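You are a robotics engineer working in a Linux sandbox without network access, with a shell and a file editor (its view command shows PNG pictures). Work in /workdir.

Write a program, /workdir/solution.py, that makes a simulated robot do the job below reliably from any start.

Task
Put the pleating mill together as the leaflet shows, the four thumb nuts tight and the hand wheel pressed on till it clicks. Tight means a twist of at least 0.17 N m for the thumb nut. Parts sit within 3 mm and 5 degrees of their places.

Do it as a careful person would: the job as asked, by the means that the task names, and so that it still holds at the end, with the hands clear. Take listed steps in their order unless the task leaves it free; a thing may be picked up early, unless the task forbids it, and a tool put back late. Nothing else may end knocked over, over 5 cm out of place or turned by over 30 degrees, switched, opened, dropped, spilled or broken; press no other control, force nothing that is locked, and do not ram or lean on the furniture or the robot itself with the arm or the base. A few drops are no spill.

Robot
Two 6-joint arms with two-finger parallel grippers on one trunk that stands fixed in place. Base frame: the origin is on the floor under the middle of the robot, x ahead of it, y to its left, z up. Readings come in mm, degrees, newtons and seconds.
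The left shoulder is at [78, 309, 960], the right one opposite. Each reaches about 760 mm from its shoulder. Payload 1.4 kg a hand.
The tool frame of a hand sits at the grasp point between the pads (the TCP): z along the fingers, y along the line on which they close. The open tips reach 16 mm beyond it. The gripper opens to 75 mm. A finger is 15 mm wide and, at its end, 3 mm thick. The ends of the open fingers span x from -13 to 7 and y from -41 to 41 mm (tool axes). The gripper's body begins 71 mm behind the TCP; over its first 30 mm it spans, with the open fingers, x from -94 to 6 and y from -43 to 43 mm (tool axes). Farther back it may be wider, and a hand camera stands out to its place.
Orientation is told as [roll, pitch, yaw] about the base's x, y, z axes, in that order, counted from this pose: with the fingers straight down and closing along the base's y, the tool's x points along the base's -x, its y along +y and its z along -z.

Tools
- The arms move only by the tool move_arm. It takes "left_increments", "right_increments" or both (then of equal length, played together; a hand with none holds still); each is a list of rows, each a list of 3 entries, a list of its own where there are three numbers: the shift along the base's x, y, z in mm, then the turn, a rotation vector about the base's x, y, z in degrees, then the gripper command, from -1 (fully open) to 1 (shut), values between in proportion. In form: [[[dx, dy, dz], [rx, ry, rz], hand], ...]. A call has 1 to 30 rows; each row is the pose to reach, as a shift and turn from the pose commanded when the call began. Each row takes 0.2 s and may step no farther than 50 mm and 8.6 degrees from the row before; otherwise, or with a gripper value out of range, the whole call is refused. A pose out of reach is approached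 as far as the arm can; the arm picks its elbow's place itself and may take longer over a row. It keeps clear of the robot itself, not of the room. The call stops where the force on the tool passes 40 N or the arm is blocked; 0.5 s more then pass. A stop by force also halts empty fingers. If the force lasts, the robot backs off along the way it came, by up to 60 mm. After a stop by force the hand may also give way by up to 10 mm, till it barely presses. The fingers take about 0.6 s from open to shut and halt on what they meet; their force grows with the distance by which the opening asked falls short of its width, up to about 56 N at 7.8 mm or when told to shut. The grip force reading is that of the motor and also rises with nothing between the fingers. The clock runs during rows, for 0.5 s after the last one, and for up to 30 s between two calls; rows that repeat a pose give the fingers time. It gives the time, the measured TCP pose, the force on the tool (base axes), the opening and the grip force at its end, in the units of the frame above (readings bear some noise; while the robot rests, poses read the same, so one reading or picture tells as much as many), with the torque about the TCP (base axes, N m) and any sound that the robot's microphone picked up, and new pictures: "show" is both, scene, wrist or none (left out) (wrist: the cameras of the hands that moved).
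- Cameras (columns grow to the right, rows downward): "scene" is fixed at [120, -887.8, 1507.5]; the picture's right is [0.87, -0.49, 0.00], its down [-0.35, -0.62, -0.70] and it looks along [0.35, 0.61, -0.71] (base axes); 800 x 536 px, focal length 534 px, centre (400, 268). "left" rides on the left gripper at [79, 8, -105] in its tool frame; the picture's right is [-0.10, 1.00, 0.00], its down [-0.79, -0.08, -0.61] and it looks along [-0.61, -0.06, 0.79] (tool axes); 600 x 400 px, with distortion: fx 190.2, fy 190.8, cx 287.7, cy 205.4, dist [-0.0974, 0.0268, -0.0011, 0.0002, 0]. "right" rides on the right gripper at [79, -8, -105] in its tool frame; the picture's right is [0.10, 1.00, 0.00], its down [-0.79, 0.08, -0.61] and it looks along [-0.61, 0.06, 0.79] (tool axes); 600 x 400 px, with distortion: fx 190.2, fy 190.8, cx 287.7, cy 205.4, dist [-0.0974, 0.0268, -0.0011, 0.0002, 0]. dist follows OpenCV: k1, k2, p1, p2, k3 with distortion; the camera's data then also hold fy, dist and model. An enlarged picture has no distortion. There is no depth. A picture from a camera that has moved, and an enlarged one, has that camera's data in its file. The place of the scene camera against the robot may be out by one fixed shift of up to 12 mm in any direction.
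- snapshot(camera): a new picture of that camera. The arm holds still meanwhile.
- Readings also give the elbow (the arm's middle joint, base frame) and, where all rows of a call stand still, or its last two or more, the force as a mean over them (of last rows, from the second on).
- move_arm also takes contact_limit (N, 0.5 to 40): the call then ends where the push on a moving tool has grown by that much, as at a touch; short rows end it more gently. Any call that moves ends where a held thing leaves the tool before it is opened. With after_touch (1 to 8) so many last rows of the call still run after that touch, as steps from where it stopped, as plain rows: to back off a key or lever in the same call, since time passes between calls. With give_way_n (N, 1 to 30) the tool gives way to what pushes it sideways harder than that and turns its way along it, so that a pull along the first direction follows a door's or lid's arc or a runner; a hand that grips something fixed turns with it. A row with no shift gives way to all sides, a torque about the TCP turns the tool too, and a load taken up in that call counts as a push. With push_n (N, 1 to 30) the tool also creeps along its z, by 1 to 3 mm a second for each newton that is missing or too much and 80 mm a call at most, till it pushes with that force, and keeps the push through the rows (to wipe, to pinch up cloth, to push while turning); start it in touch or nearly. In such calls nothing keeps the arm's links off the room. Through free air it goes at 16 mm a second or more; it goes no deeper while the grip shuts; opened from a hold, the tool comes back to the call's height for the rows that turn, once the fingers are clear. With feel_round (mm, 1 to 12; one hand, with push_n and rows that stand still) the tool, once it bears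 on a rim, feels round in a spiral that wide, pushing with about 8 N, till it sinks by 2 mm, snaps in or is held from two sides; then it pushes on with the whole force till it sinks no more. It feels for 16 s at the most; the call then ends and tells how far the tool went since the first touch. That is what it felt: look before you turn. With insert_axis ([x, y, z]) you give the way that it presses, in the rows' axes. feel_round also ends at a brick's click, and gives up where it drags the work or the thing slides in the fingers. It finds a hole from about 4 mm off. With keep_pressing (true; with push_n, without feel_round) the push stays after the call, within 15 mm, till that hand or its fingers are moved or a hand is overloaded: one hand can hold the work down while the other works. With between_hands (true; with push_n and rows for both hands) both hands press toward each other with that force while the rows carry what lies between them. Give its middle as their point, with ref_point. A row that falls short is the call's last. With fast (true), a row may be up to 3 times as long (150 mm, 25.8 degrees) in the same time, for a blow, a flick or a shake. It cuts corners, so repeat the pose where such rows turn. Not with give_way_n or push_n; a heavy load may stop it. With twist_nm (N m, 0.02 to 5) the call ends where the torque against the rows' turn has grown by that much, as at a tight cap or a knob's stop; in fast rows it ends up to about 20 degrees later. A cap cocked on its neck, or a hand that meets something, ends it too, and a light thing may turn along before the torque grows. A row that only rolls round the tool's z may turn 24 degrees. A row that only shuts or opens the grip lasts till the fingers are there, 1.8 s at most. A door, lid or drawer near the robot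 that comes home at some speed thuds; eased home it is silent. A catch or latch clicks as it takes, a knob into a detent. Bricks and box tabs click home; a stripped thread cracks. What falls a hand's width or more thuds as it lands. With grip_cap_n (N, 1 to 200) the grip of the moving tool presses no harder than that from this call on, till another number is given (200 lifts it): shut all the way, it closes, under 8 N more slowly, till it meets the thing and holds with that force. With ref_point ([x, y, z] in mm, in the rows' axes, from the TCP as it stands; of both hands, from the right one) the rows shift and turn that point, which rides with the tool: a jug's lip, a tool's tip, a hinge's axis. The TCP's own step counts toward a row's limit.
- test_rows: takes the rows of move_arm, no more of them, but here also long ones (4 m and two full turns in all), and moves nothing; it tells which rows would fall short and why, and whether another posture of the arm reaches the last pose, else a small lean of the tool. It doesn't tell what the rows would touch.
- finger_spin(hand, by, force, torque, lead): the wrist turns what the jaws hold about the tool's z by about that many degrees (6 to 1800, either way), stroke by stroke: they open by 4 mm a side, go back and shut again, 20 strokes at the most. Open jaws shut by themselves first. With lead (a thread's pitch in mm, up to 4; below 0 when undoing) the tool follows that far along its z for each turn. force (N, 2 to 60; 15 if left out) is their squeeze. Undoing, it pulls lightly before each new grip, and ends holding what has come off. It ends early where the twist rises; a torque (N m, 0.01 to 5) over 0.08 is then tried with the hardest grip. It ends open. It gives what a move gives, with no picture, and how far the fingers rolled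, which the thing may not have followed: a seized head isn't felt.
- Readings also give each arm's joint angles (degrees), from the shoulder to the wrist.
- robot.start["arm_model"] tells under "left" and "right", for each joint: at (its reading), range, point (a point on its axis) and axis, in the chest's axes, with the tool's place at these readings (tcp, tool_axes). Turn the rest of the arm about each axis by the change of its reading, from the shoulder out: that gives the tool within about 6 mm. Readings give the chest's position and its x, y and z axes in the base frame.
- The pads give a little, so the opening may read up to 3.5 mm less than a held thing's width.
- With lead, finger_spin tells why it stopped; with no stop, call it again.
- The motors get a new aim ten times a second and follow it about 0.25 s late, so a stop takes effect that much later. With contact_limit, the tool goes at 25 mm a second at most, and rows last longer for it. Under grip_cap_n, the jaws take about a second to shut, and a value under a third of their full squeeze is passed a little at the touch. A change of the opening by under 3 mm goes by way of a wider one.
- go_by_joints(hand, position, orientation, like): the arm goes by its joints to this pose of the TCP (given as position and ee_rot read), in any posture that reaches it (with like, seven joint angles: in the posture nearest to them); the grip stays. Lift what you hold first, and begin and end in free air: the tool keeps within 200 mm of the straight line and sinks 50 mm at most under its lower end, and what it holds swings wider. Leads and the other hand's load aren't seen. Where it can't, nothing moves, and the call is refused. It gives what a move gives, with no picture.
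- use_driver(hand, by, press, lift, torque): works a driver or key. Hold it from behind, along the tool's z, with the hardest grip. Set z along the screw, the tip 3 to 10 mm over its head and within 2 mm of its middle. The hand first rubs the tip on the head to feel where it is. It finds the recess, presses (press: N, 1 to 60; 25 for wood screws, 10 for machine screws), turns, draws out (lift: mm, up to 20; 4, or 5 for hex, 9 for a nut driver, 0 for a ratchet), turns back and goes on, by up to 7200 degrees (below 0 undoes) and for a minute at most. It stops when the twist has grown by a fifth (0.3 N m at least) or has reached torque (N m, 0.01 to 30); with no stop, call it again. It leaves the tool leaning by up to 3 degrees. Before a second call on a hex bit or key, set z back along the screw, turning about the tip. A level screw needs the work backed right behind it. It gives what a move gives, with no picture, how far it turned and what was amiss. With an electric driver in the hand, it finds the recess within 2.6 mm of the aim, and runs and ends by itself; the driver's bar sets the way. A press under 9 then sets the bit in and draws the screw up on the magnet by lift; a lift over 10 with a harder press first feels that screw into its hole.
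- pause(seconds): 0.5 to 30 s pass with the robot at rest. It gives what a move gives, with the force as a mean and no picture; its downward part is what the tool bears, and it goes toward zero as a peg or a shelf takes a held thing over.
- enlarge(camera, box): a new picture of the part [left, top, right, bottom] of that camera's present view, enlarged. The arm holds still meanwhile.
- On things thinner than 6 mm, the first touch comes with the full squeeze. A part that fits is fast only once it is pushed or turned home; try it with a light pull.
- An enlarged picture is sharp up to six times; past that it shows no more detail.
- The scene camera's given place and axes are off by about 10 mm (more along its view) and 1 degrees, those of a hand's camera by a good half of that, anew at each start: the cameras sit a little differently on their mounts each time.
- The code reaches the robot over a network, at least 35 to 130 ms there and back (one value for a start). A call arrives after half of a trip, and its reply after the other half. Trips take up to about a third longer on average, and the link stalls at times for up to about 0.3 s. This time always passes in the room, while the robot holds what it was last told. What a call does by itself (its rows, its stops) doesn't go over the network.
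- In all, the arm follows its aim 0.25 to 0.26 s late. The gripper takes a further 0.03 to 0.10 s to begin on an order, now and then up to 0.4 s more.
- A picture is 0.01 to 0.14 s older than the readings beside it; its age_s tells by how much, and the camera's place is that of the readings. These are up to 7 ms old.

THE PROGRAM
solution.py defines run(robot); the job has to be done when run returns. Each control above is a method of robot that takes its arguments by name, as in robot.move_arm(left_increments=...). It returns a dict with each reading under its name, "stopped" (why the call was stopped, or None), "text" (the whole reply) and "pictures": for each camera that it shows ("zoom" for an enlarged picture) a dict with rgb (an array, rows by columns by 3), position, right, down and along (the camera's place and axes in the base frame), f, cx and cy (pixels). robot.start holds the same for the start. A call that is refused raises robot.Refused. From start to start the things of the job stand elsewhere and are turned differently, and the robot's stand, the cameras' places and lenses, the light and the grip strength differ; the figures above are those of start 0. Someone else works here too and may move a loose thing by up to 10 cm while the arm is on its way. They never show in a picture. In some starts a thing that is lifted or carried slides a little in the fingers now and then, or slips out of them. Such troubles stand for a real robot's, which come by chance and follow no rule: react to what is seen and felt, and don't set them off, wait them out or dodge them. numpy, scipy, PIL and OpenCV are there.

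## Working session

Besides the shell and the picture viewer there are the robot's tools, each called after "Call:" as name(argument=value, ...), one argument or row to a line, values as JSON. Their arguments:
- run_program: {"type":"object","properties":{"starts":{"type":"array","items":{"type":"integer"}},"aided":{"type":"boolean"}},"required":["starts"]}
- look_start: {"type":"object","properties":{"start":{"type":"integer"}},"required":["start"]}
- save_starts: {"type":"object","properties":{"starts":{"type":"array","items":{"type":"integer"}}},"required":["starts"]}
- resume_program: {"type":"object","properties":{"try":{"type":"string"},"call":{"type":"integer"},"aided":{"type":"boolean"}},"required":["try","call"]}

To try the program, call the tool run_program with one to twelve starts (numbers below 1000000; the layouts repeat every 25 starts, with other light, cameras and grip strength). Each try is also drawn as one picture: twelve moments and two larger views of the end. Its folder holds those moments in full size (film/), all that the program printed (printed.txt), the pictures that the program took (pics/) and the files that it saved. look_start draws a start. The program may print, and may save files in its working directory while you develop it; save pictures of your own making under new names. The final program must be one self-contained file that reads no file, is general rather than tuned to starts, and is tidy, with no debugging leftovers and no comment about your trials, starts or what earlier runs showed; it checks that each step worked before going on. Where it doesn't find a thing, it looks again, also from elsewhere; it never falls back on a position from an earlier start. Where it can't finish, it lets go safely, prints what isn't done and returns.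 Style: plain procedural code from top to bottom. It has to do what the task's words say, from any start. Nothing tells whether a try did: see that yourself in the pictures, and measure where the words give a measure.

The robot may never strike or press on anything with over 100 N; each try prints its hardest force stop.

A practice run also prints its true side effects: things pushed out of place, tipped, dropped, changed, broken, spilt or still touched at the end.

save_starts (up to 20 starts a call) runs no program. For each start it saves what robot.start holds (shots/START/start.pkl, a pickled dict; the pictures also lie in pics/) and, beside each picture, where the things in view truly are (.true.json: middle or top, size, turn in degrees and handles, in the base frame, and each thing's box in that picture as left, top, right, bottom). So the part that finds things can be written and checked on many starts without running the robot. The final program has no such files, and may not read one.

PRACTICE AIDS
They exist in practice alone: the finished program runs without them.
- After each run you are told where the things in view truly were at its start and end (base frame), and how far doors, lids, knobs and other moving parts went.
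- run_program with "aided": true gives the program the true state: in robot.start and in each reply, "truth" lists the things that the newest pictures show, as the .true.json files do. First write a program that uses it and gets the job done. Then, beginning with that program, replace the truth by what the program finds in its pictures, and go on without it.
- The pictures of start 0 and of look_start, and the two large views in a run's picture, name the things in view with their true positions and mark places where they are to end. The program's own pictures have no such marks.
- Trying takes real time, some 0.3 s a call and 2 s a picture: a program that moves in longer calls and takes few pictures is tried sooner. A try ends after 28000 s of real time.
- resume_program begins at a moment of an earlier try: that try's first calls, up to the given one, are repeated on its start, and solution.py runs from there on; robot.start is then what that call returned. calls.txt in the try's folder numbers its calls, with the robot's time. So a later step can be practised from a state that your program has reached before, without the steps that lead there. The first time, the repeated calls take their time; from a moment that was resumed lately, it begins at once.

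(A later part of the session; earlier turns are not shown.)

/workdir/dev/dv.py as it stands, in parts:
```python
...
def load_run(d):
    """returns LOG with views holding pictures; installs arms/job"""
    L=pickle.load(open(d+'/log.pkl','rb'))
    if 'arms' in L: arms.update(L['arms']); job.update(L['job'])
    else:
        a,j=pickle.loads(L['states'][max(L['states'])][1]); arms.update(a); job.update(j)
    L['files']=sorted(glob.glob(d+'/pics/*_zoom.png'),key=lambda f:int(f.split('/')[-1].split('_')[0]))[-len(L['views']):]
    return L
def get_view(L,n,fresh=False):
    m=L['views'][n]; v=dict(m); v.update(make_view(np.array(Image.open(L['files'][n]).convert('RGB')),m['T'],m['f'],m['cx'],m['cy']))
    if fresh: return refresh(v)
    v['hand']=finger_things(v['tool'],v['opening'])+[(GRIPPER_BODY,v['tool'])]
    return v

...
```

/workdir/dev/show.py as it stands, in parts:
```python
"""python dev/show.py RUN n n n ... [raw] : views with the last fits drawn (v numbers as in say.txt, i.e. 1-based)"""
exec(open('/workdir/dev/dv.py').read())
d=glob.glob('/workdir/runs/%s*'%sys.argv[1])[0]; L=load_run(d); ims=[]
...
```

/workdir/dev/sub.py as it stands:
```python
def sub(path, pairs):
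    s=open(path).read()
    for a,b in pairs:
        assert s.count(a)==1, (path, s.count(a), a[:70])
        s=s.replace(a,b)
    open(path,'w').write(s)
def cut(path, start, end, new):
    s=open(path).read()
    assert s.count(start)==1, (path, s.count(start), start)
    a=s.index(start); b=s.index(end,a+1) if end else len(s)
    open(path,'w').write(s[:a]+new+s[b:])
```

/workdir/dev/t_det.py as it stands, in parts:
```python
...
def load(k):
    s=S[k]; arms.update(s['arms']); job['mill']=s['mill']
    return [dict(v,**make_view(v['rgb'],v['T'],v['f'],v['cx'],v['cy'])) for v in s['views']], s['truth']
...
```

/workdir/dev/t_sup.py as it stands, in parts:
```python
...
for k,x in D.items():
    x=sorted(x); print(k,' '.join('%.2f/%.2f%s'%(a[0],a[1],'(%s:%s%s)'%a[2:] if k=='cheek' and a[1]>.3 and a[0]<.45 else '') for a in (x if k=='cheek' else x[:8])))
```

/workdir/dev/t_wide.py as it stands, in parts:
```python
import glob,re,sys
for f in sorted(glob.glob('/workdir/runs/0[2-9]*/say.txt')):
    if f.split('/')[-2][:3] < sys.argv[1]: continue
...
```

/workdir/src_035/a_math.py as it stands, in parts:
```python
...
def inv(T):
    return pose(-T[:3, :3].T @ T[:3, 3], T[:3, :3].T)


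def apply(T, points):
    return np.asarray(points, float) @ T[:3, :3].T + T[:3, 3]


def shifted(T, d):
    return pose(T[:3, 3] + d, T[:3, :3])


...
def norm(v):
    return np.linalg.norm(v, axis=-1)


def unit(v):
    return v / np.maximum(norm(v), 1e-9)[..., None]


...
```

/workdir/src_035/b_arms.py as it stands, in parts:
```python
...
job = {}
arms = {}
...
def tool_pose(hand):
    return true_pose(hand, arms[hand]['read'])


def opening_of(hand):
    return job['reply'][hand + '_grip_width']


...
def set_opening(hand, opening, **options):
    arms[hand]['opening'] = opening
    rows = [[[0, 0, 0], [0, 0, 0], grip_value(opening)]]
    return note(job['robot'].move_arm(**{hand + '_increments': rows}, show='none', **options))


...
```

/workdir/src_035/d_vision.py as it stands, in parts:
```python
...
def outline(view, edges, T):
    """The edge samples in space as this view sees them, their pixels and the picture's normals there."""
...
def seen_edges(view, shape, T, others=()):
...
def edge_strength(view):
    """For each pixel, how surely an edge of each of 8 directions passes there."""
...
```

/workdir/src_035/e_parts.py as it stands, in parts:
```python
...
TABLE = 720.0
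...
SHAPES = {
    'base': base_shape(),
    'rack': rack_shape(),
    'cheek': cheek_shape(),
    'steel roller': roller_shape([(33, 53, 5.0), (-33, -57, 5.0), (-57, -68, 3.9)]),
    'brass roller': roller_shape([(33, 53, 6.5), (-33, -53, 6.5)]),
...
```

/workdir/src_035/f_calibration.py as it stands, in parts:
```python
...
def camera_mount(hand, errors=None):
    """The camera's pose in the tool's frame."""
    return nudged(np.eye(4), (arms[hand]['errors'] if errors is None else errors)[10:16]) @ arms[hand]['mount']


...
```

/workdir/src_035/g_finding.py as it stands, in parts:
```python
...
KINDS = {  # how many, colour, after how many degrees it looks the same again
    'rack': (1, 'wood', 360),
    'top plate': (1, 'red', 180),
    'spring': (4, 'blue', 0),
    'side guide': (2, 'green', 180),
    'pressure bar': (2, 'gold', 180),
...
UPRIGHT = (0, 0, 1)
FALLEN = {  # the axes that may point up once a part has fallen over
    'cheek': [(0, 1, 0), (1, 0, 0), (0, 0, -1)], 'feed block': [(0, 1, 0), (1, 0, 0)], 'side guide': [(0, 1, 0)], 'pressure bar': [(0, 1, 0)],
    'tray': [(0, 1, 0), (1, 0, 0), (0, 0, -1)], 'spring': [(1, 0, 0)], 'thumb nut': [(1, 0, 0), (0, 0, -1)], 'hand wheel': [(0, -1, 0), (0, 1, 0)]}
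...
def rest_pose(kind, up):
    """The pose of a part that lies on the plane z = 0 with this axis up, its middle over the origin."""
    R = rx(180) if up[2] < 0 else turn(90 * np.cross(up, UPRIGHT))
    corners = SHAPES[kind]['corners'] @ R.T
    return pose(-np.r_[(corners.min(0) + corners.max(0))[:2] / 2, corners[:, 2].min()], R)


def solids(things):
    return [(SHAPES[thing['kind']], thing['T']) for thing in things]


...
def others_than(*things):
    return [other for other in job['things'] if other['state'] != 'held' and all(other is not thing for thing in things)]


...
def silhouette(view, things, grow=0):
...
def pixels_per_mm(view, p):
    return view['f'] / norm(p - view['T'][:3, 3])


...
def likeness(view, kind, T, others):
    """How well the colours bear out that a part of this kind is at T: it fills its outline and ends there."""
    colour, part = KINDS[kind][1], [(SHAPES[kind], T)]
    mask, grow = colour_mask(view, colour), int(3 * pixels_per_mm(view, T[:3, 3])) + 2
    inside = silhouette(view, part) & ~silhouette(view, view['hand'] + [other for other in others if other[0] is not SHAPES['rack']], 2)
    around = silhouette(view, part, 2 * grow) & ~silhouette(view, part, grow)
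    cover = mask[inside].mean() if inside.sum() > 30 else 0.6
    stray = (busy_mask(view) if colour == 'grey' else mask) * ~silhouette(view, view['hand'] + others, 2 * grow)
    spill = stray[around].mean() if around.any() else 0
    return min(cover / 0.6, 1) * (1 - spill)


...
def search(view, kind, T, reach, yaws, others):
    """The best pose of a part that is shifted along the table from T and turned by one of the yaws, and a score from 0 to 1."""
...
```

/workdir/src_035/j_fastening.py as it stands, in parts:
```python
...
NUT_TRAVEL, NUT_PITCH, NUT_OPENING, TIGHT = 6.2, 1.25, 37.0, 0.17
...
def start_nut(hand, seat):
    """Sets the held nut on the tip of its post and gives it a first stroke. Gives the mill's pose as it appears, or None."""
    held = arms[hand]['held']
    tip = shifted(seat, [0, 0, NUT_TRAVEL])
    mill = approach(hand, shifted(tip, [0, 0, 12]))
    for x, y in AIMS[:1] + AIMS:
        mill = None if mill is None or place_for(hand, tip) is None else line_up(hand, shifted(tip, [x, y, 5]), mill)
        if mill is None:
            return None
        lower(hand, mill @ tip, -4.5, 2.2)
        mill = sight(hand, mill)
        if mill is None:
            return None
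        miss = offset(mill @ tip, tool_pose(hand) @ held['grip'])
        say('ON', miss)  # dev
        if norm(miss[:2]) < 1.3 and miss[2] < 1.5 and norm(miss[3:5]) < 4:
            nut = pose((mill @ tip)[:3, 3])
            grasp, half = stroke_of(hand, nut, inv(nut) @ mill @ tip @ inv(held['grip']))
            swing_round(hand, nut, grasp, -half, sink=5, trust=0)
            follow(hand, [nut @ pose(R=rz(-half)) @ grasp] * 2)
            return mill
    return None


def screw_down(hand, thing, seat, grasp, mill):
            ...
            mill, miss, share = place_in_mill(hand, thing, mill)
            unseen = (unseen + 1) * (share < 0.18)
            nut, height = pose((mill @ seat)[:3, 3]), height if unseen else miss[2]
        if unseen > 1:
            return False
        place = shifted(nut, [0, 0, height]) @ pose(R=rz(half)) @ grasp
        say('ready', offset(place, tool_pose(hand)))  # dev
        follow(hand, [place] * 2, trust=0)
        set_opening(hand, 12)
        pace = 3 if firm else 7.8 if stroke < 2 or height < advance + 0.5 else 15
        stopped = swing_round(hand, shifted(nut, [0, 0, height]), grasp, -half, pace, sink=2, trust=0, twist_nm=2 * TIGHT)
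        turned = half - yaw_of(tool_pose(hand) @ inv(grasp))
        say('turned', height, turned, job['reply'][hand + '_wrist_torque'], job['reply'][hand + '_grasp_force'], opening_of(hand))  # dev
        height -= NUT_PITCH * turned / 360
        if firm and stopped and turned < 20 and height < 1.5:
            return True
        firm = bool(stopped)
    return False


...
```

```bash
cd /workdir; awk '$1>=1530 && $1<=1580' runs/035_start60/say.txt | cut -c1-140; cat > dev/t_on.py <<'EOF'
exec(open('/workdir/dev/dv.py').read())
import re
def say(*a): pass
for d in sorted(glob.glob('/workdir/runs/03[5-9]*'))+sorted(glob.glob('/workdir/runs/04*')):
    L=pickle.load(open(d+'/log.pkl','rb'))
    lines=[l for l in open(d+'/say.txt') if ' ON ' in l or ' stroke ' in l]
    if lines: print(d)
    for l in lines:
        if ' stroke ' in l: print('   ---'); continue
        n=int(l.split()[2][1:]); v=L['views'][n-2]
        miss=np.array([float(x) for x in l[l.index('[')+1:l.index(']')].split()])
        p=(v['tool']@v['held']['grip'])[:3,3]+[0,0,8]
        los=unit(p-v['T'][:3,3]); 
        a=miss[:3]@los; r=miss[:3]-a*los
        side=unit(np.cross(los,[0,0,1])); up=np.cross(side,los)
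        print('  ',n,miss[:3],'los',los,'along %.1f side %.2f up %.2f'%(a,r@side,r@up))
EOF
python dev/t_on.py | head -100
```

```text
1530 c970 v319   down [-0.4   0.45 -0.65] 0.60
1530 c971 v320 recheck thumb nut [-0.82 -1.07  1.58 -0.01 -0.    0.  ] 0.35 [0.35 1.   1.  ]
1532 c972 v320   down [-0.38  0.61  1.79] 0.72
1533 c973 v320 at grasp [-0.25 -0.89  0.4   0.14 -0.01  0.08] [-0.5, -0.6, 0.6]
1534 c974 v320 shut 21.40 53.60
1536 c975 v320 lifted [-0.28  0.31 27.29]
1536 c976 v321 held 4 [ 2.17 -0.29 -2.43 -0.28 -3.67 -0.  ] 0.41
1542 c980 v323 held 0 [-0.05  0.01  0.1   0.01  0.15 -0.  ] 0.30
1542 c980 v323 held 4 [-0.19  0.15  0.32  0.21  0.23 -0.01] 0.31
1542 c980 v323 held 10 [-0.21  0.15  0.36  0.22  0.21 -0.01] 0.31
1542 c980 v323 mill [-0.11 -0.02 -0.61  1.1   0.32  0.09] 0.54 [ 0.06 -0.8  -0.15] 0.50 143
1545 c981 v323   down [-0.63 -0.57  1.66] 0.88
1545 c983 v325 held 0 [-0.01 -0.01  0.03 -0.    0.04  0.  ] 0.27
1545 c983 v325 held 4 [-0.9  -0.1  -0.15 -0.1   3.16  0.01] 0.32
1545 c983 v325 held 10 [-0.92 -0.11 -0.16 -0.11  3.33  0.01] 0.32
1545 c983 v325 mill [ 0.11 -0.42 -0.04  0.21  0.12  0.08] 0.54 [ 0.22 -0.94 -0.18] 0.50 132
1545 c983 v325 line up [-1.07  0.3   1.84 -0.2  -0.02 -0.08] 1.10
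1547 c984 v325   down [0.73 1.02 2.09] 1.34
1550 c985 v325   down [ 0.45 -0.55  0.58] 0.63
1551 c986 v325 lower -4.50 [-0.23  1.91 -0.15  0.54  0.34  0.18] [1.5, 1.5, 3.6]
1551 c988 v327 held 0 [ 0.04  0.03 -0.24  0.01 -0.29 -0.  ] 0.25
1551 c988 v327 held 4 [ 0.44 -0.19  1.07 -0.14 -5.51  0.01] 0.29
1551 c988 v327 held 10 [ 0.2  -0.22  1.64 -0.17 -6.53  0.01] 0.31
1551 c988 v327 mill [ 0.57 -0.4  -0.32 -0.06  0.02 -0.03] 0.54 [ 0.27 -0.94 -0.12] 0.50 128
1551 c988 v327 ON [-0.77  2.15 -0.13  0.35  0.18  0.21]
1554 c989 v327   down [-0.51  1.24 -1.16] 1.36
1554 c991 v329 held 0 [ 0.11 -0.16  0.09 -0.07 -0.2   0.  ] 0.27
1554 c991 v329 held 4 [ 0.4  -0.26  1.35 -0.22 -5.28  0.01] 0.34
1554 c991 v329 mill [-0.34  0.44  0.5   0.04 -0.08 -0.01] 0.54 [ 0.27 -0.94 -0.11] 0.50 128
1554 c991 v329 line up [ 0.7  -0.68 -0.43 -4.5  -2.8  -0.13] 1.00
1557 c992 v329   down [ 0.72 -0.77  0.8 ] 1.14
1560 c993 v329   down [-0.13 -0.67 -1.  ] 0.63
1561 c994 v329 lower -4.50 [-0.13  0.77  1.04  0.39 -0.21  0.05] [2.6, 1.6, 3.6]
1561 c996 v331 held 0 [ 0.41 -0.01  0.18 -0.   -0.09  0.  ] 0.32
1561 c996 v331 mill [-0.31  0.58 -0.69  0.03  0.03  0.01] 0.56 [ 0.25 -0.92 -0.21] 0.49 132
1561 c996 v331 ON [-0.06  0.53  1.98  0.28 -0.29  0.04]
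1564 c997 v331   down [-0.55  0.13 -0.87] 0.76
1564 c999 v333 held 0 [ 0.01  0.01 -0.01  0.    0.01 -0.  ] 0.35
1564 c999 v333 mill [-0.17  0.19  0.29  0.06 -0.03 -0.05] 0.55 [ 0.11 -0.86 -0.2 ] 0.50 131
1564 c999 v333 line up [-0.48 -0.02 -1.1  -0.14  0.55  0.15] 0.51
1566 c1000 v333 lower -4.50 [0.41 0.36 1.64 0.02 0.31 0.19] [3.1, 1.7, 4.2]
1566 c1002 v335 held 0 [ 0.31 -0.    0.1  -0.01 -0.19  0.  ] 0.33
1566 c1002 v335 mill [ 0.28  0.2  -0.38 -0.01 -0.07  0.09] 0.56 [ 0.18 -0.89 -0.23] 0.50 131
1566 c1002 v335 ON [ 0.08  0.38  2.18 -0.14  0.28  0.1 ]
1569 c1003 v335   down [0.38 0.78 1.76] 1.01
1569 c1005 v337 held 0 [ 0.03  0.01 -0.03 -0.   -0.05  0.  ] 0.33
1569 c1005 v337 mill [ 0.13 -0.49  0.66  0.04  0.11 -0.03] 0.56 [ 0.33 -0.96 -0.19] 0.51 139
1569 c1005 v337 line up [ 0.29  1.42  1.02 -0.02 -0.77  0.08] 1.43
1571 c1006 v337   down [-0.2  -0.14 -0.97] 0.41
1573 c1007 v337 lower -4.50 [0.07 0.66 1.45 0.05 0.09 0.19] [4.6, 2.7, 4.1]
1573 c1009 v339 held 0 [ 0.02 -0.01 -0.01 -0.01 -0.    0.  ] 0.32
1573 c1009 v339 mill [ 0.19  1.34 -0.33  0.03 -0.01  0.01] 0.56 [0.3  0.14 0.13] 0.37 125
1573 c1009 v339 ON [-0.13 -0.6   1.79  0.02  0.1   0.18]
1576 c1010 v339   down [ 0.41 -0.23  0.57] 0.56
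1576 c1012 v341 held 0 [-0.03  0.01  0.02 -0.    0.01  0.  ] 0.33
1576 c1012 v341 mill [ 0.44 -1.14  0.95 -0.05 -0.09  0.02] 0.55 [ 0.24 -0.87 -0.24] 0.50 133
1576 c1012 v341 line up [ 0.25  0.92 -0.35  0.33 -0.22  0.16] 0.98
1578 c1013 v341   down [-0.58  0.8  -0.24] 0.94
/workdir/runs/035_start236
   253 [-0.15 -0.58  0.02] los [ 0.24  0.95 -0.22] along -0.6 side -0.00 up -0.11
   ---
   278 [-0.06  0.36 -0.13] los [ 0.35  0.83 -0.44] along 0.3 side -0.20 up 0.02
   ---
   301 [-0.16  0.23 -0.5 ] los [ 0.05  0.89 -0.46] along 0.4 side -0.17 up -0.34
   ---
   322 [-0.32  0.86 -0.07] los [-0.1   0.81 -0.57] along 0.8 side -0.21 up 0.45
   ---
   ---
   ---
/workdir/runs/035_start51
   257 [ 1.09  0.84 -0.74] los [ 0.11  0.83 -0.55] along 1.2 side 0.97 up -0.09
   261 [ 1.    1.31 -0.9 ] los [ 0.11  0.84 -0.53] along 1.7 side 0.82 up 0.00
   265 [ 1.29  1.03 -0.87] los [ 0.1   0.84 -0.53] along 1.5 side 1.16 up -0.12
   269 [ 1.34  1.91 -1.22] los [ 0.11  0.84 -0.53] along 2.4 side 1.09 up 0.06
   273 [3.58 3.12 0.31] los [ 0.11  0.85 -0.51] along 2.9 side 3.14 up 2.08
   277 [ 1.36  1.41 -1.06] los [ 0.11  0.84 -0.53] along 1.9 side 1.17 up -0.06
   281 [ 0.99  1.28 -0.87] los [ 0.11  0.84 -0.53] along 1.6 side 0.82 up -0.00
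   285 [-1.34  2.28 -0.28] los [ 0.1   0.84 -0.53] along 1.9 side -1.61 up 0.88
   289 [ 1.43  1.89 -1.47] los [ 0.12  0.85 -0.52] along 2.5 side 1.15 up -0.18
   293 [ 0.14 -1.78 -0.39] los [ 0.11  0.85 -0.52] along -1.3 side 0.36 up -1.24
   306 [ 1.29  0.62 -0.59] los [ 0.11  0.82 -0.56] along 1.0 side 1.20 up -0.05
   310 [ 1.29  0.92 -0.87] los [ 0.11  0.83 -0.55] along 1.4 side 1.16 up -0.13
   314 [1.86 3.28 0.31] los [ 0.11  0.84 -0.53] along 2.8 side 1.42 up 2.11
   318 [ 1.21  1.53 -1.12] los [ 0.11  0.84 -0.54] along 2.0 side 1.00 up -0.05
   322 [ 0.91  1.84 -1.06] los [ 0.11  0.84 -0.53] along 2.2 side 0.66 up 0.14
   326 [ 1.44  1.71 -1.26] los [ 0.1   0.84 -0.53] along 2.3 side 1.22 up -0.08
   330 [ 2.66 -0.99 -0.19] los [ 0.11  0.84 -0.53] along -0.4 side 2.77 up -0.49
   334 [-1.61 -0.7   0.19] los [ 0.11  0.84 -0.53] along -0.9 side -1.51 up -0.31
   338 [ 0.91  1.72 -1.  ] los [ 0.11  0.85 -0.52] along 2.1 side 0.68 up 0.10
   342 [ 2.36 -0.2  -0.21] los [ 0.11  0.84 -0.52] along 0.2 side 2.37 up -0.12
   353 [ 1.91 -1.08 -0.21] los [ 0.1   0.8  -0.59] along -0.5 side 2.03 up -0.66
   357 [ 0.11 -1.08 -0.27] los [ 0.1   0.79 -0.6 ] along -0.7 side 0.24 up -0.85
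   ---
   380 [ 0.46 -0.42  0.11] los [-0.26  0.61 -0.75] along -0.5 side 0.26 up -0.35
   ---
   399 [ 0.11  1.21 -1.51] los [-0.34  0.51 -0.79] along 1.8 side 0.77 up -0.17
   ---
   418 [ 0.34 -1.07  0.58] los [-0.26  0.56 -0.79] along -1.1 side -0.13 up -0.52
   422 [-0.02  0.21 -0.78] los [-0.27  0.62 -0.74] along 0.7 side 0.07 up -0.38
   ---
   ---
   ---
/workdir/runs/035_start53
   273 [-0.25 -1.78  0.66] los [ 0.09  0.95 -0.3 ] along -1.9 side -0.08 up 0.08
   277 [-0.25 -1.73  0.59] los [ 0.08  0.95 -0.28] along -1.8 side -0.10 up 0.07
   281 [-0.32 -1.81  0.5 ] los [ 0.09  0.96 -0.28] along -1.9 side -0.15 up -0.03
   285 [-0.24 -1.55  0.42] los [ 0.09  0.96 -0.25] along -1.6 side -0.09 up 0.01
   289 [-0.35 -1.32  0.28] los [ 0.09  0.97 -0.23] along -1.4 side -0.22 up -0.04
   293 [-0.34 -1.2   0.27] los [ 0.09  0.97 -0.23] along -1.3 side -0.23 up -0.02
   ---
   314 [ 0.05  1.32 -0.91] los [ 0.07  0.83 -0.55] along 1.6 side -0.06 up -0.03
   318 [ 0.09  1.48 -0.64] los [ 0.07  0.83 -0.55] along 1.6 side -0.03 up 0.28
   322 [-0.03  1.33 -0.83] los [ 0.06  0.83 -0.55] along 1.6 side -0.13 up 0.03
   326 [ 0.02  1.09 -0.65] los [ 0.07  0.83 -0.55] along 1.3 side -0.07 up 0.05
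   ---
   347 [-1.1   0.42 -0.98] los [ 0.04  0.78 -0.62] along 0.9 side -1.12 up -0.54
   ---
   373 [-0.39  0.47 -1.08] los [-0.38  0.51 -0.77] along 1.2 side -0.03 up -0.22
   ---
   ---
   ---
/workdir/runs/035_start56
   303 [-0.08 -1.25  0.59] los [ 0.11  0.95 -0.28] along -1.4 side 0.07 up 0.21
   ---
   324 [ 0.01 -0.09  0.35] los [ 0.09  0.86 -0.5 ] along -0.3 side 0.02 up 0.26
   ---
   345 [-0.63  1.04 -1.13] los [ 0.09  0.8  -0.6 ] along 1.5 side -0.74 up -0.32
   ---
   370 [2.15 0.91 0.2 ] los [-0.38  0.55 -0.74] along -0.5 side 2.29 up -0.21
   374 [-0.91  1.29 -0.71] los [-0.37  0.52 -0.77] along 1.6 side 0.01 up 0.76
   378 [ 1.33  0.03 -0.06] los [-0.37  0.53 -0.76] along -0.4 side 1.10 up -0.60
   382 [-0.9   1.35 -1.  ] los [-0.39  0.53 -0.75] along 1.8 side 0.06 up 0.56
   386 [-1.12  1.43 -1.18] los [-0.39  0.55 -0.74] along 2.1 side -0.08 up 0.56
   390 [ 1.14 -1.37 -0.3 ] los [-0.39  0.55 -0.74] along -1.0 side 0.14 up -1.51
   394 [ 2.08 -0.6  -0.31] los [-0.4   0.55 -0.73] along -0.9 side 1.34 up -1.46
   398 [-1.05  1.7  -1.22] los [-0.4   0.57 -0.72] along 2.3 side 0.11 up 0.60
   402 [-1.38  1.7  -1.34] los [-0.41  0.57 -0.71] along 2.5 side -0.13 up 0.62
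   406 [-0.77 -1.56 -0.88] los [-0.41  0.57 -0.71] along 0.0 side -1.53 up -1.20
   417 [-0.49  0.98 -0.44] los [-0.39  0.56 -0.73] along 1.1 side 0.17 up 0.50
   ---
   ---
   ---
/workdir/runs/035_start58
   237 [-0.29 -0.74  0.29] los [ 0.09  0.93 -0.35] along -0.8 side -0.22 up 0.00
   ---
   261 [-0.22 -0.49  0.43] los [ 0.23  0.83 -0.5 ] along -0.7 side -0.08 up 0.10
   ---
   282 [-0.49  0.05 -0.3 ] los [-0.22  0.86 -0.45] along 0.3 side -0.46 up -0.19
   ---
   307 [-1.    1.17 -0.59] los [-0.38  0.51 -0.77] along 1.4 side -0.10 up 0.81
   311 [-1.09  1.26 -0.69] los [-0.38  0.52 -0.76] along 1.6 side -0.12 up 0.82
   315 [ 1.42 -0.95  0.13] los [-0.38  0.52 -0.76] along -1.1 side 0.58 up -1.14
   319 [-1.16  1.12 -0.77] los [-0.39  0.53 -0.75] along 1.6 side -0.28 up 0.69
   323 [ 1.37 -0.3   0.01] los [-0.39  0.53 -0.75] along -0.7 side 0.92 up -0.79
   327 [ 0.46 -0.96 -0.07] los [-0.4   0.54 -0.74] along -0.6 side -0.20 up -0.83
   ---
   ---
   ---
```

```bash
cd /workdir; python dev/t_on.py | tail -n +101; cat dev/show.py
```

```text
/workdir/runs/035_start60
   254 [ 0.4   0.18 -0.19] los [ 0.09  0.93 -0.35] along 0.3 side 0.38 up -0.10
   ---
   275 [ 0.09 -0.29  0.29] los [ 0.32  0.71 -0.63] along -0.4 side 0.20 up 0.08
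   ---
   302 [ 0.07  0.2  -0.08] los [-0.07  0.79 -0.61] along 0.2 side 0.09 up 0.05
   ---
   327 [-0.77  2.15 -0.13] los [-0.37  0.5  -0.78] along 1.5 side 0.66 up 1.63
   331 [-0.06  0.53  1.98] los [-0.4   0.56 -0.72] along -1.1 side 0.26 up 1.70
   335 [0.08 0.38 2.18] los [-0.41  0.56 -0.72] along -1.4 side 0.29 up 1.70
   339 [-0.13 -0.6   1.79] los [-0.41  0.56 -0.72] along -1.6 side -0.46 up 0.96
   343 [0.18 0.45 2.21] los [-0.41  0.56 -0.72] along -1.4 side 0.41 up 1.72
   347 [0.37 0.3  2.08] los [-0.41  0.56 -0.72] along -1.5 side 0.48 up 1.46
   351 [ 0.4  -0.15  2.4 ] los [-0.41  0.57 -0.72] along -2.0 side 0.24 up 1.42
   355 [-0.32  0.87  0.79] los [-0.4   0.56 -0.72] along 0.0 side 0.25 up 1.19
   359 [-0.32  1.34  0.83] los [-0.43  0.6  -0.67] along 0.4 side 0.52 up 1.47
   363 [ 1.05 -1.11  1.3 ] los [-0.42  0.6  -0.68] along -2.0 side 0.22 up -0.07
   374 [-0.26  1.45  1.21] los [-0.36  0.5  -0.79] along -0.1 side 0.63 up 1.79
   378 [-0.69  1.82  1.31] los [-0.36  0.5  -0.79] along 0.1 side 0.51 up 2.29
   382 [-0.39  1.68  0.31] los [-0.34  0.44 -0.83] along 0.6 side 0.71 up 1.48
   386 [-0.44  1.63  0.6 ] los [-0.34  0.45 -0.83] along 0.4 side 0.63 up 1.63
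   390 [-0.53  1.62  0.86] los [-0.35  0.45 -0.82] along 0.2 side 0.56 up 1.81
   394 [-0.41  1.62  0.96] los [-0.34  0.46 -0.82] along 0.1 side 0.64 up 1.82
   398 [-0.65  1.58  1.26] los [-0.35  0.46 -0.82] along -0.1 side 0.45 up 2.07
   402 [-0.27  1.27  1.36] los [-0.34  0.45 -0.82] along -0.5 side 0.54 up 1.74
   ---
"""python dev/show.py RUN n n n ... [raw] : views with the last fits drawn (v numbers as in say.txt, i.e. 1-based)"""
exec(open('/workdir/dev/dv.py').read())
d=glob.glob('/workdir/runs/%s*'%sys.argv[1])[0]; L=load_run(d); ims=[]
for a in sys.argv[2:]:
    if not a.isdigit(): continue
    v=get_view(L,int(a)-1); last={}
    for name,T,s,T0 in v.get('fits',[]): last[name]=T
    img=draw(v,[] if 'raw' in sys.argv else [(SHAPES[k],T) for k,T in last.items()],sc=2)
    cv2.putText(img,a,(8,40),0,1.3,(255,0,0),3); ims.append(img)
n=len(ims); save(ims,1 if n==1 else 2 if n<=4 else 3,W=(1000,660) if n==1 else (660,440) if n<=4 else (480,320))
```

```bash
cd /workdir; awk '$1>=1679' runs/035_start60/say.txt | grep -v ' held 4\| held 10\| mill ' | cut -c1-130 | sed -n '1,8p;38,85p'; python dev/show.py 035_start60 326 330 373 401
```

```text
1679 c1086 v372 lower -4.50 [-0.05  0.99  0.88  0.54 -0.07  0.06] [0.7, 1.5, 2.7]
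1679 c1088 v374 held 0 [ 0.25 -0.    0.04 -0.   -0.13  0.  ] 0.22
1679 c1088 v374 ON [-0.26  1.45  1.21  0.45 -0.1   0.02]
1682 c1089 v374   down [-0.    0.58  0.29] 0.70
1682 c1091 v376 held 0 [ 0.08 -0.08  0.23 -0.04  0.09  0.  ] 0.26
1682 c1091 v376 line up [0.25 1.   0.27 0.33 0.18 0.07] 1.03
1685 c1092 v376   down [-0.45 -0.04  1.92] 0.42
1688 c1093 v376   down [-0.87 -0.53 -1.74] 1.13
1729 c1123 v388   down [-0.61  0.47 -3.43] 0.89
1731 c1124 v388   down [-0.63  0.47 -3.37] 0.97
1734 c1125 v388   down [-0.63  0.28 -3.57] 0.96
1735 c1126 v388 lower -4.50 [-0.13  1.43  1.77  0.33  0.27  0.12] [9.2, 5.3, -5.6]
1735 c1128 v390 held 0 [ 0.01 -0.03  0.01 -0.01 -0.15 -0.  ] 0.28
1735 c1128 v390 ON [-0.53  1.62  0.86  0.21  0.28  0.08]
1738 c1129 v390   down [-1.25  1.92 -3.73] 2.45
1738 c1131 v392 held 0 [ 0.04 -0.01 -0.02  0.   -0.15 -0.  ] 0.27
1738 c1131 v392 line up [-0.97  2.43 -4.1   0.23  0.06  0.16] 2.71
1741 c1132 v392   down [-0.85  2.03 -3.89] 2.33
1743 c1133 v392   down [-0.67  1.93 -3.82] 2.22
1745 c1134 v392   down [-0.68  1.93 -3.64] 2.24
1748 c1135 v392   down [-0.48  1.93 -3.54] 2.15
1750 c1136 v392   down [-0.58  1.73 -3.64] 2.01
1752 c1137 v392   down [-0.6   1.64 -3.56] 1.96
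1753 c1138 v392 lower -4.50 [-0.27  1.02  1.03  0.7  -0.12  0.13] [6.1, 5.7, -8.3]
1753 c1140 v394 held 0 [ 0.08  0.   -0.16  0.   -0.2  -0.  ] 0.30
1753 c1140 v394 ON [-0.41  1.62  0.96  0.55 -0.18  0.3 ]
1756 c1141 v394   down [-1.84  1.42 -3.27] 2.60
1756 c1143 v396 held 0 [-0.01 -0.01 -0.14 -0.01 -0.18 -0.  ] 0.26
1756 c1143 v396 line up [-2.01  1.5  -4.12 -0.    0.55  0.14] 2.59
1759 c1144 v396   down [-1.21  1.49 -3.71] 2.16
1762 c1145 v396   down [-1.23  1.29 -3.24] 1.98
1764 c1146 v396   down [-1.23  1.39 -3.34] 2.05
1766 c1147 v396   down [-1.33  1.49 -3.04] 2.22
1768 c1148 v396   down [-1.33  1.49 -3.24] 2.27
1770 c1149 v396   down [-1.14  1.4  -2.85] 2.12
1772 c1150 v396 lower -4.50 [0.35 1.57 1.53 0.36 0.54 0.12] [10.3, 8.8, -9.8]
1772 c1152 v398 held 0 [ 0.05  0.03 -0.05  0.02 -0.02 -0.  ] 0.28
1772 c1152 v398 ON [-0.65  1.58  1.26  0.36  0.71  0.09]
1775 c1153 v398   down [ 0.73  1.37 -3.  ] 1.67
1775 c1155 v400 held 0 [-0.01 -0.03 -0.09 -0.01  0.07  0.  ] 0.30
1775 c1155 v400 line up [ 0.9   1.52 -3.76  0.48  0.29  0.05] 1.82
1778 c1156 v400   down [ 0.7   1.08 -3.59] 1.46
1780 c1157 v400   down [ 0.72  0.89 -3.63] 1.18
1782 c1158 v400   down [ 0.94  1.17 -3.14] 1.56
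1784 c1159 v400   down [ 0.84  1.17 -3.14] 1.52
1787 c1160 v400   down [ 0.74  1.08 -2.93] 1.36
1789 c1161 v400   down [ 0.74  1.18 -2.93] 1.44
1790 c1162 v400 lower -4.50 [-0.49  1.09  1.84  0.15 -0.15 -0.03] [10.6, 8.1, -17.4]
1790 c1164 v402 held 0 [-0.12  0.06 -0.23  0.02 -0.14 -0.  ] 0.30
1790 c1164 v402 ON [-0.27  1.27  1.36  0.09 -0.29  0.05]
1794 c1165 v402 STOPPED out of reach
1795 c1166 v402 STOPPED out of reach
1795 c1166 v402 stroke 112.00
1800 c1171 v404 SITS thumb nut [ 0.14  0.14  8.24 -0.1   0.09  0.  ] 0.35 75
1800 c1171 v404 ready [  1.03  12.85 -12.11   0.77   1.08   0.02]
1810 c1175 v404 turned 8.24 222.76 [-0.07, 0.07, 0.06] 0.10 12.20
```

View /workdir/pics/m.png

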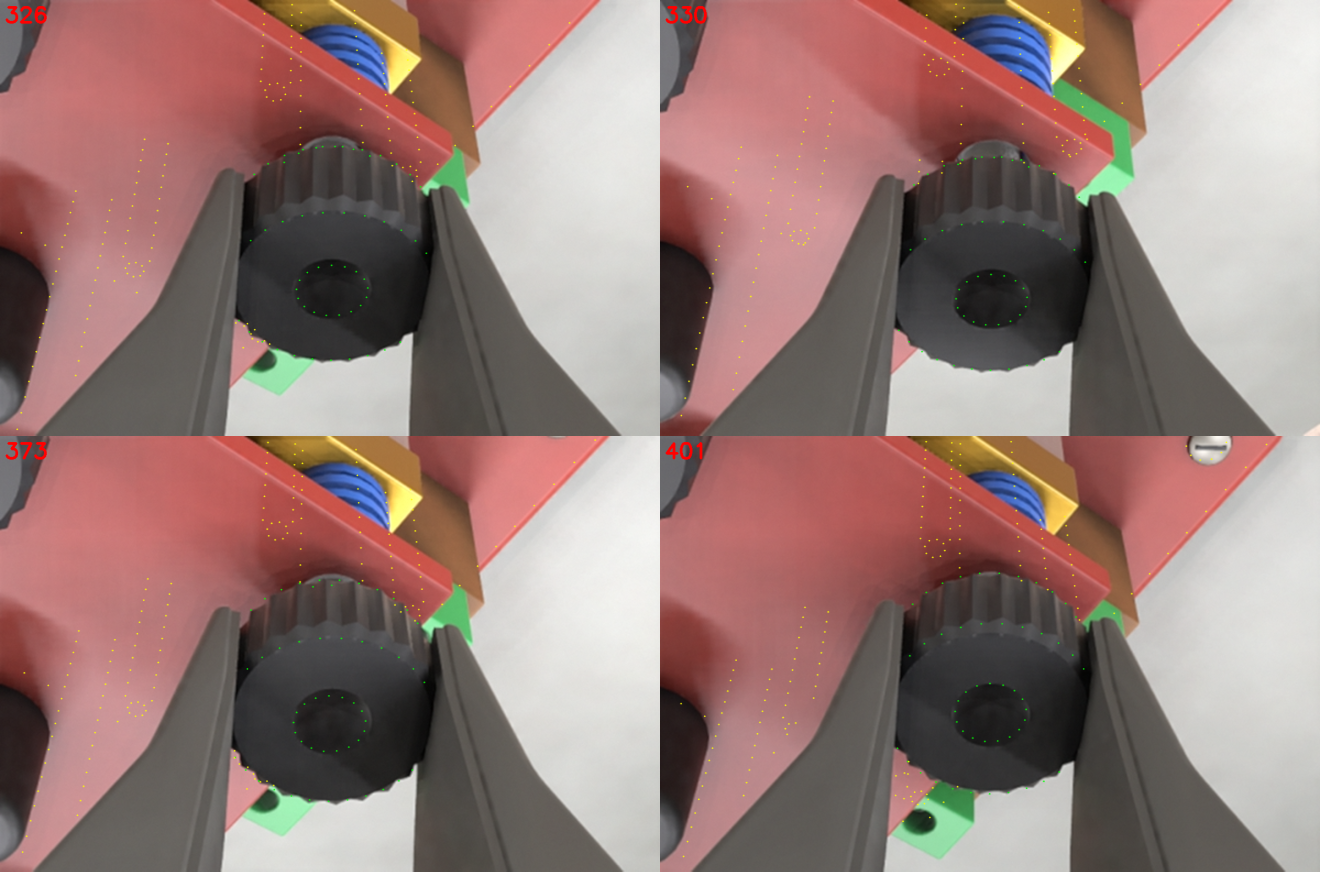

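```bash
cd /workdir; cat > /tmp/e.py <<'EOF'
exec(open('dev/sub.py').read())
sub('src/j_fastening.py', [
('''Gives the mill's pose as it appears, or None."""
    held = arms[hand]['held']
    tip = shifted(seat, [0, 0, NUT_TRAVEL])
''','''Gives the mill's pose as it appears, or None.

    Depth shows poorly in a picture: the nut is on the post if it lies on the same ray, or comes to rest at one place twice."""
    held, tip, rests = arms[hand]['held'], shifted(seat, [0, 0, NUT_TRAVEL]), [np.zeros(3)]
'''),
('''        say('ON', miss)  # dev
        if norm(miss[:2]) < 1.3 and miss[2] < 1.5 and norm(miss[3:5]) < 4:
''','''        ray = unit((inv(mill @ tip) @ tool_pose(hand) @ camera_mount(hand))[:3, 3])
        aside = norm(np.cross(miss[:3] - rests, ray))
        rests.append(miss[:3])
        say('ON', miss, aside)  # dev
        if (aside[0] < 1.35 or aside.min() < 0.6) and norm(miss[:3]) < 3.7 and norm(miss[3:5]) < 4:
'''),
('''        set_opening(hand, 12)
        pace =''','''        set_opening(hand, 12)
        if opening_of(hand) < 17:
            unseen = 1
            continue
        pace ='''),
])
sub('src/g_finding.py', [("    return min(cover / 0.6, 1) * (1 - spill)","    return min((cover + 0.35 * (colour == 'white')) / 0.6, 1) * (1 - spill)")])
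EOF
python /tmp/e.py; grep -n 'tray' runs/035_start57/say.txt | cut -c1-150 | head -40
```

```text
35: 102 c60 v28 candidate tray [ 378.4  -362.54  719.61] 0.50
36: 102 c61 v29 confirm tray [ 378.47 -362.47  718.95] (0, 0, 1) -0.95 0.50 [0.5 1.  1. ]
256: 435 c286 v119 MARK tray
257: 435 c286 v119 PLAN tray right True 8.41 2.60 [23.7   6.53 24.54] [(array([ 354.7 , -368.57,  743.53]), 20, 65), (array([577.71, -73.55, 764.38]),
258: 452 c289 v120 recheck tray [ 0.33  1.31 -0.2  -0.1   0.04  0.38] 0.14 [0.43 1.   0.32]
259: 452 c289 v120 forget tray [ 378.47 -362.47  718.95]
260: 468 c298 v123 candidate tray [ 378.64 -362.19  741.29] 0.59
261: 468 c299 v124 confirm tray [ 378.59 -362.14  741.07] (0, 0, -1) -16.38 0.64 [0.64 1.   1.  ]
262: 468 c299 v124 PLAN tray right False 25.11 55.00 [5.89 0.   1.79] [(array([ 372.7 , -362.06,  739.28]), 48, 24), (array([ 400.52, -272.55,  750.89
263: 487 c302 v125 recheck tray [ 2.18 -2.37  0.7  -0.   -0.03 -0.14] 0.53 [0.54 1.   0.99]
265: 490 c304 v126 recheck tray [-2.3  -1.   -0.23 -0.04 -0.01 -7.19] 0.38 [0.39 1.   0.97]
266: 490 c304 v126 PLAN tray right False 25.60 55.00 [17.11  0.    0.99] [(array([ 361.52, -360.72,  739.62]), 44, 27), (array([ 393.4 , -255.63,  762
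267: 500 c307 v127 recheck tray [ 1.79  2.37  0.02 -0.04 -0.02  7.75] 0.50 [0.51 1.   0.99]
269: 503 c309 v128 recheck tray [-1.11 -1.28 -0.64 -0.03  0.01 -1.42] 0.54 [0.55 1.   0.98]
279: 524 c320 v130 PLAN tray right False 29.28 55.00 [11.44  0.   32.4 ] [(array([ 410.43, -282.69,  756.44]), 36, 34), (array([ 480.51, -390.09,  752
280: 540 c324 v131 recheck tray [ 0.52  0.65  1.    0.41 -0.21  0.  ] 0.48 [0.5  1.   0.96]
282: 542 c326 v132 recheck tray [0.28 0.42 0.02 0.32 0.01 0.  ] 0.28 [0.38 1.   0.74]
293: 565 c338 v134 PLAN tray right True 8.41 2.60 [23.7   6.53 24.54] [(array([ 505.  , -416.24,  744.54]), 20, 100), (array([577.71, -73.55, 764.38])
294: 574 c340 v135 recheck tray [-5.96 -1.73 -2.53  0.07  0.03 -0.3 ] 0.41 [0.41 1.   1.  ]
296: 576 c342 v136 recheck tray [-0.17  0.28  0.3   0.09  0.03 -0.1 ] 0.36 [0.36 0.96 1.  ]
301: 585 c347 v136 PLAN tray right True 8.89 2.60 [23.7  -4.41 24.88] [(array([ 502.11, -431.69,  743.1 ]), 17, 93), (array([579.81, -84.49, 766.92]),
302: 591 c349 v137 recheck tray [-1.92  2.87 -0.72 -0.08 -0.05 -0.73] 0.37 [0.37 1.   1.  ]
304: 594 c351 v138 recheck tray [-0.17  0.22  0.24 -0.08 -0.01  0.04] 0.33 [0.33 0.94 1.  ]
309: 602 c356 v138 PLAN tray right True 10.08 2.60 [23.7   5.49 29.12] [(array([ 512.65, -425.52,  747.36]), 26, 112), (array([578.79, -74.59, 771.03]
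310: 608 c358 v139 recheck tray [ 2.19  2.64  0.38 -0.    0.05  0.11] 0.37 [0.37 1.   1.  ]
312: 611 c360 v140 recheck tray [ 0.22 -0.1  -0.04 -0.    0.07 -0.1 ] 0.32 [0.32 0.96 1.  ]
318: 622 c366 v140 PLAN tray right True 12.53 2.60 [23.7   6.53 24.54] [(array([ 518.21, -428.71,  743.6 ]), 23, 98), (array([577.71, -73.55, 764.38])
319: 628 c368 v141 recheck tray [-1.51  3.94  0.2   0.01  0.01 -0.46] 0.36 [0.36 1.   1.  ]
321: 630 c370 v142 recheck tray [ 1.37 -1.11 -0.21 -0.03  0.07 -0.45] 0.32 [0.32 0.96 1.  ]
328: 644 c377 v142 PLAN tray right True 10.71 2.60 [ 23.7  -14.23  30.34] [(array([ 503.63, -442.38,  748.83]), 12, 78), (array([578.48, -94.31, 772.2
329: 650 c379 v143 recheck tray [-3.21 -0.32 -0.15 -0.01 -0.   -0.46] 0.33 [0.33 0.98 1.  ]
331: 653 c381 v144 recheck tray [-0.3   0.68 -0.6  -0.08 -0.04 -0.88] 0.30 [0.3  0.92 1.  ]
335: 660 c385 v144 PLAN tray right True 11.79 2.60 [23.7  10.49 26.13] [(array([ 525.23, -430.91,  745.73]), 33, 124), (array([581.41, -69.6 , 765.94]
336: 666 c387 v145 recheck tray [ 4.49  2.31  0.46 -0.02  0.05 -0.  ] 0.36 [0.36 1.   1.  ]
338: 668 c389 v146 recheck tray [-0.97 -0.06 -0.92  0.06  0.12  1.07] 0.24 [0.24 0.98 1.  ]
345: 681 c396 v146 PLAN tray right True 9.09 2.60 [23.7  -4.41 24.88] [(array([ 517.87, -444.49,  743.44]), 23, 97), (array([579.81, -84.49, 766.92]),
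346: 687 c398 v147 recheck tray [-1.39  5.44 -1.54 -0.1  -0.12 -1.37] 0.32 [0.32 1.   1.  ]
348: 690 c400 v148 recheck tray [ 1.89 -1.67  0.65  0.03  0.1   0.63] 0.24 [0.24 0.95 1.  ]
353: 698 c405 v148 PLAN tray right True 8.76 2.60 [23.7   6.53 24.54] [(array([ 533.18, -444.39,  744.8 ]), 29, 103), (array([577.71, -73.55, 764.38])
354: 704 c407 v149 recheck tray [-2.97  3.39 -1.02  0.01  0.06  0.22] 0.28 [0.28 1.   1.  ]
```

```bash
cd /workdir; cat > dev/t_rest.py <<'EOF'
exec(open('/workdir/dev/dv.py').read())
def say(*a): pass
def stray_edges(view, kind, T, others):
    shape = SHAPES[kind]
    size = int(pixels_per_mm(view, T[:3, 3])) + 2
    inside = silhouette(view, [(shape, T)]) & ~silhouette(view, view['hand'], 3)
    explained = np.zeros(inside.shape, np.uint8)
    for pixel in outline(view, shape['edges'][seen_edges(view, shape, T, others)], T)[1]:
        cv2.circle(explained, np.int32(pixel), int(1.6*pixels_per_mm(view, T[:3, 3])) + 2, 1, -1)
    strong = edge_strength(view)[0].max(0).clip(0) * inside
    return (strong * (explained == 0)).sum() / max(strong.sum(), 1)
kind=sys.argv[1]
for d in sorted(glob.glob('/workdir/runs/035*')):
    L=load_run(d); seen=0
    for l in open(d+'/say.txt'):
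        if (' confirm '+kind in l or ' recheck '+kind in l):
            n=int(l.split()[2][1:]); v=get_view(L,n-1)
            fits=[f for f in v['fits'] if f[0]==kind]
            if not fits: continue
            seen+=1
            if seen>(9 if '57' in d and kind=='tray' else 3): break
            T=fits[0][1]; c=apply(T,SHAPES[kind]['corners']); p=np.r_[c.mean(0)[:2],TABLE]
            job['things']=[t for t in v['things'] if not (t['kind']==kind and norm(t['T'][:2,3]-p[:2])<30)]
            others, reach = solids(others_than()), 6 + np.ptp(SHAPES[kind]['corners'], axis=0).max() / 5
            row=[]
            for up in [UPRIGHT]+FALLEN[kind]:
                T,s=search(v, kind, shifted(rest_pose(kind, up), p), reach, np.arange(0, max(KINDS[kind][2], 1) if up == UPRIGHT else 360, 10.0), others)
                row.append('%.2f/%.2f'%(s,stray_edges(v,kind,T,others)))
            print(d[-8:],n,row,flush=True)
EOF
time python dev/t_rest.py tray
```

```text
start225 31 ['0.46/0.51', '0.39/0.71', '0.27/0.56', '0.45/0.76']
start236 20 ['0.55/0.48', '0.05/0.78', '0.14/0.78', '0.57/0.70']
start236 134 ['0.59/0.38', '0.19/0.47', '0.26/0.65', '0.62/0.60']
start236 135 ['0.44/0.34', '0.22/0.77', '0.20/0.75', '0.42/0.56']
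_start51 39 ['0.42/0.35', '0.15/0.67', '0.14/0.46', '0.45/0.62']
_start51 140 ['0.49/0.43', '0.31/0.77', '0.16/0.74', '0.66/0.73']
_start51 142 ['0.49/0.40', '0.42/0.72', '0.14/0.48', '0.51/0.66']
_start53 39 ['0.41/0.34', '0.12/0.51', '0.20/0.42', '0.44/0.58']
_start53 40 ['0.41/0.34', '0.11/0.51', '0.19/0.43', '0.43/0.58']
_start53 75 ['0.41/0.34', '0.13/0.52', '0.19/0.43', '0.46/0.57']
_start56 25 ['0.40/0.42', '0.34/0.70', '0.15/0.46', '0.36/0.64']
_start56 129 ['0.45/0.42', '0.17/0.46', '0.18/0.54', '0.47/0.66']
_start56 130 ['0.35/0.42', '0.09/0.74', '0.10/0.77', '0.45/0.61']
_start57 29 ['0.49/0.40', '0.14/0.61', '0.24/0.64', '0.64/0.60']
_start57 120 ['0.34/0.40', '0.16/0.52', '0.19/0.61', '0.48/0.71']
_start57 124 ['0.48/0.40', '0.14/0.61', '0.15/0.41', '0.64/0.60']
_start57 125 ['0.40/0.32', '0.12/0.68', '0.18/0.62', '0.53/0.55']
_start57 126 ['0.36/0.22', '0.09/0.80', '0.19/0.77', '0.54/0.53']
_start57 127 ['0.41/0.32', '0.24/0.59', '0.20/0.62', '0.50/0.55']
_start57 128 ['0.23/0.27', '0.17/0.67', '0.16/0.76', '0.55/0.48']
_start57 131 ['0.14/0.43', '0.61/0.08', '0.51/0.14', '0.27/0.61']
_start57 132 ['0.13/0.45', '0.47/0.32', '0.37/0.35', '0.20/0.63']
_start58 25 ['0.34/0.40', '0.25/0.71', '0.16/0.45', '0.36/0.60']
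_start58 123 ['0.46/0.38', '0.16/0.55', '0.13/0.50', '0.48/0.63']
_start58 124 ['0.41/0.39', '0.07/0.76', '0.10/0.77', '0.43/0.60']
_start60 24 ['0.47/0.40', '0.16/0.41', '0.14/0.64', '0.51/0.70']
_start60 134 ['0.32/0.46', '0.20/0.51', '0.08/0.74', '0.39/0.67']
_start60 135 ['0.30/0.37', '0.06/0.78', '0.11/0.80', '0.36/0.60']
real	0m25.657s
user	0m25.576s
sys	0m0.236s
```

```bash
cd /workdir; sed -i "s/(9 if '57' in d and kind=='tray' else 3)/(15 if '57' in d and kind=='tray' else 3)/" dev/t_rest.py; python dev/t_rest.py tray | grep start57 | tail -6; for k in 'thumb nut' cheek 'side guide' spring 'feed block' 'pressure bar'; do echo $k; python dev/t_rest.py "$k" | awk 'NR%3==0'; done
```

```text
_start57 135 ['0.41/0.10', '0.29/0.34', '0.28/0.33', '0.55/0.33']
_start57 136 ['0.36/0.27', '0.17/0.46', '0.18/0.46', '0.51/0.44']
_start57 137 ['0.39/0.11', '0.13/0.40', '0.20/0.32', '0.53/0.35']
_start57 138 ['0.36/0.28', '0.09/0.68', '0.18/0.41', '0.50/0.43']
_start57 139 ['0.41/0.10', '0.36/0.38', '0.28/0.29', '0.55/0.33']
_start57 140 ['0.36/0.26', '0.19/0.48', '0.20/0.48', '0.50/0.43']
thumb nut
start225 26 ['0.17/0.53', '0.14/0.51', '0.11/0.34']
start236 28 ['0.46/0.07', '0.24/0.35', '0.24/0.10']
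_start51 31 ['0.17/0.27', '0.10/0.46', '0.09/0.40']
_start53 30 ['0.50/0.09', '0.21/0.42', '0.27/0.14']
_start56 28 ['0.55/0.09', '0.21/0.35', '0.31/0.11']
_start57 37 ['0.51/0.07', '0.22/0.32', '0.25/0.15']
_start58 26 ['0.49/0.11', '0.32/0.38', '0.34/0.14']
_start60 36 ['0.55/0.09', '0.20/0.37', '0.26/0.13']
cheek
start225 43 ['0.51/0.09', '0.13/0.60', '0.14/0.31', '0.46/0.22']
start236 40 ['0.50/0.07', '0.14/0.58', '0.11/0.64', '0.50/0.21']
_start51 25 ['0.17/0.46', '0.16/0.57', '0.24/0.60', '0.14/0.56']
_start53 26 ['0.09/0.54', '0.13/0.71', '0.10/0.73', '0.09/0.66']
_start56 30 ['0.14/0.55', '0.25/0.56', '0.09/0.70', '0.17/0.60']
_start57 25 ['0.10/0.68', '0.14/0.64', '0.10/0.40', '0.09/0.46']
_start58 39 ['0.43/0.28', '0.08/0.67', '0.08/0.78', '0.38/0.38']
_start60 29 ['0.11/0.58', '0.13/0.41', '0.07/0.44', '0.07/0.54']
side guide
start236 34 ['0.50/0.14', '0.41/0.45']
_start51 19 ['0.63/0.26', '0.22/0.59']
_start53 61 ['0.65/0.02', '0.35/0.56']
_start56 18 ['0.47/0.12', '0.17/0.68']
_start57 20 ['0.45/0.13', '0.31/0.50']
_start58 41 ['0.59/0.07', '0.22/0.56']
_start60 44 ['0.59/0.08', '0.23/0.51']
spring
start225 39 ['0.51/0.43', '0.39/0.42']
start236 32 ['0.53/0.47', '0.37/0.47']
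_start51 43 ['0.54/0.15', '0.23/0.70']
_start53 50 ['0.52/0.44', '0.42/0.45']
_start56 34 ['0.72/0.37', '0.38/0.34']
_start57 34 ['0.59/0.42', '0.49/0.31']
_start58 30 ['0.67/0.40', '0.47/0.41']
_start60 42 ['0.46/0.12', '0.20/0.71']
feed block
start236 93 ['0.71/0.17', '0.23/0.53', '0.23/0.60']
_start51 103 ['0.70/0.18', '0.15/0.68', '0.16/0.62']
_start53 120 ['0.83/0.13', '0.28/0.64', '0.18/0.62']
_start56 96 ['0.79/0.16', '0.33/0.59', '0.22/0.53']
_start57 87 ['0.73/0.10', '0.14/0.63', '0.14/0.51']
_start58 90 ['0.78/0.13', '0.08/0.60', '0.28/0.61']
_start60 101 ['0.86/0.16', '0.00/0.49', '0.14/0.68']
pressure bar
start225 22 ['0.32/0.57', '0.25/0.62']
start236 149 ['0.74/0.06', '0.41/0.40']
_start51 168 ['0.79/0.03', '0.40/0.33']
_start53 178 ['0.63/0.03', '0.33/0.40']
_start56 118 ['0.68/0.12', '0.42/0.38']
_start58 43 ['0.71/0.10', '0.33/0.37']
_start60 19 ['0.48/0.10', '0.17/0.42']
```

```bash
cd /workdir; python dev/show.py 035_start57 29 124 128 135 136 139 raw
```

```text
(no output)
```

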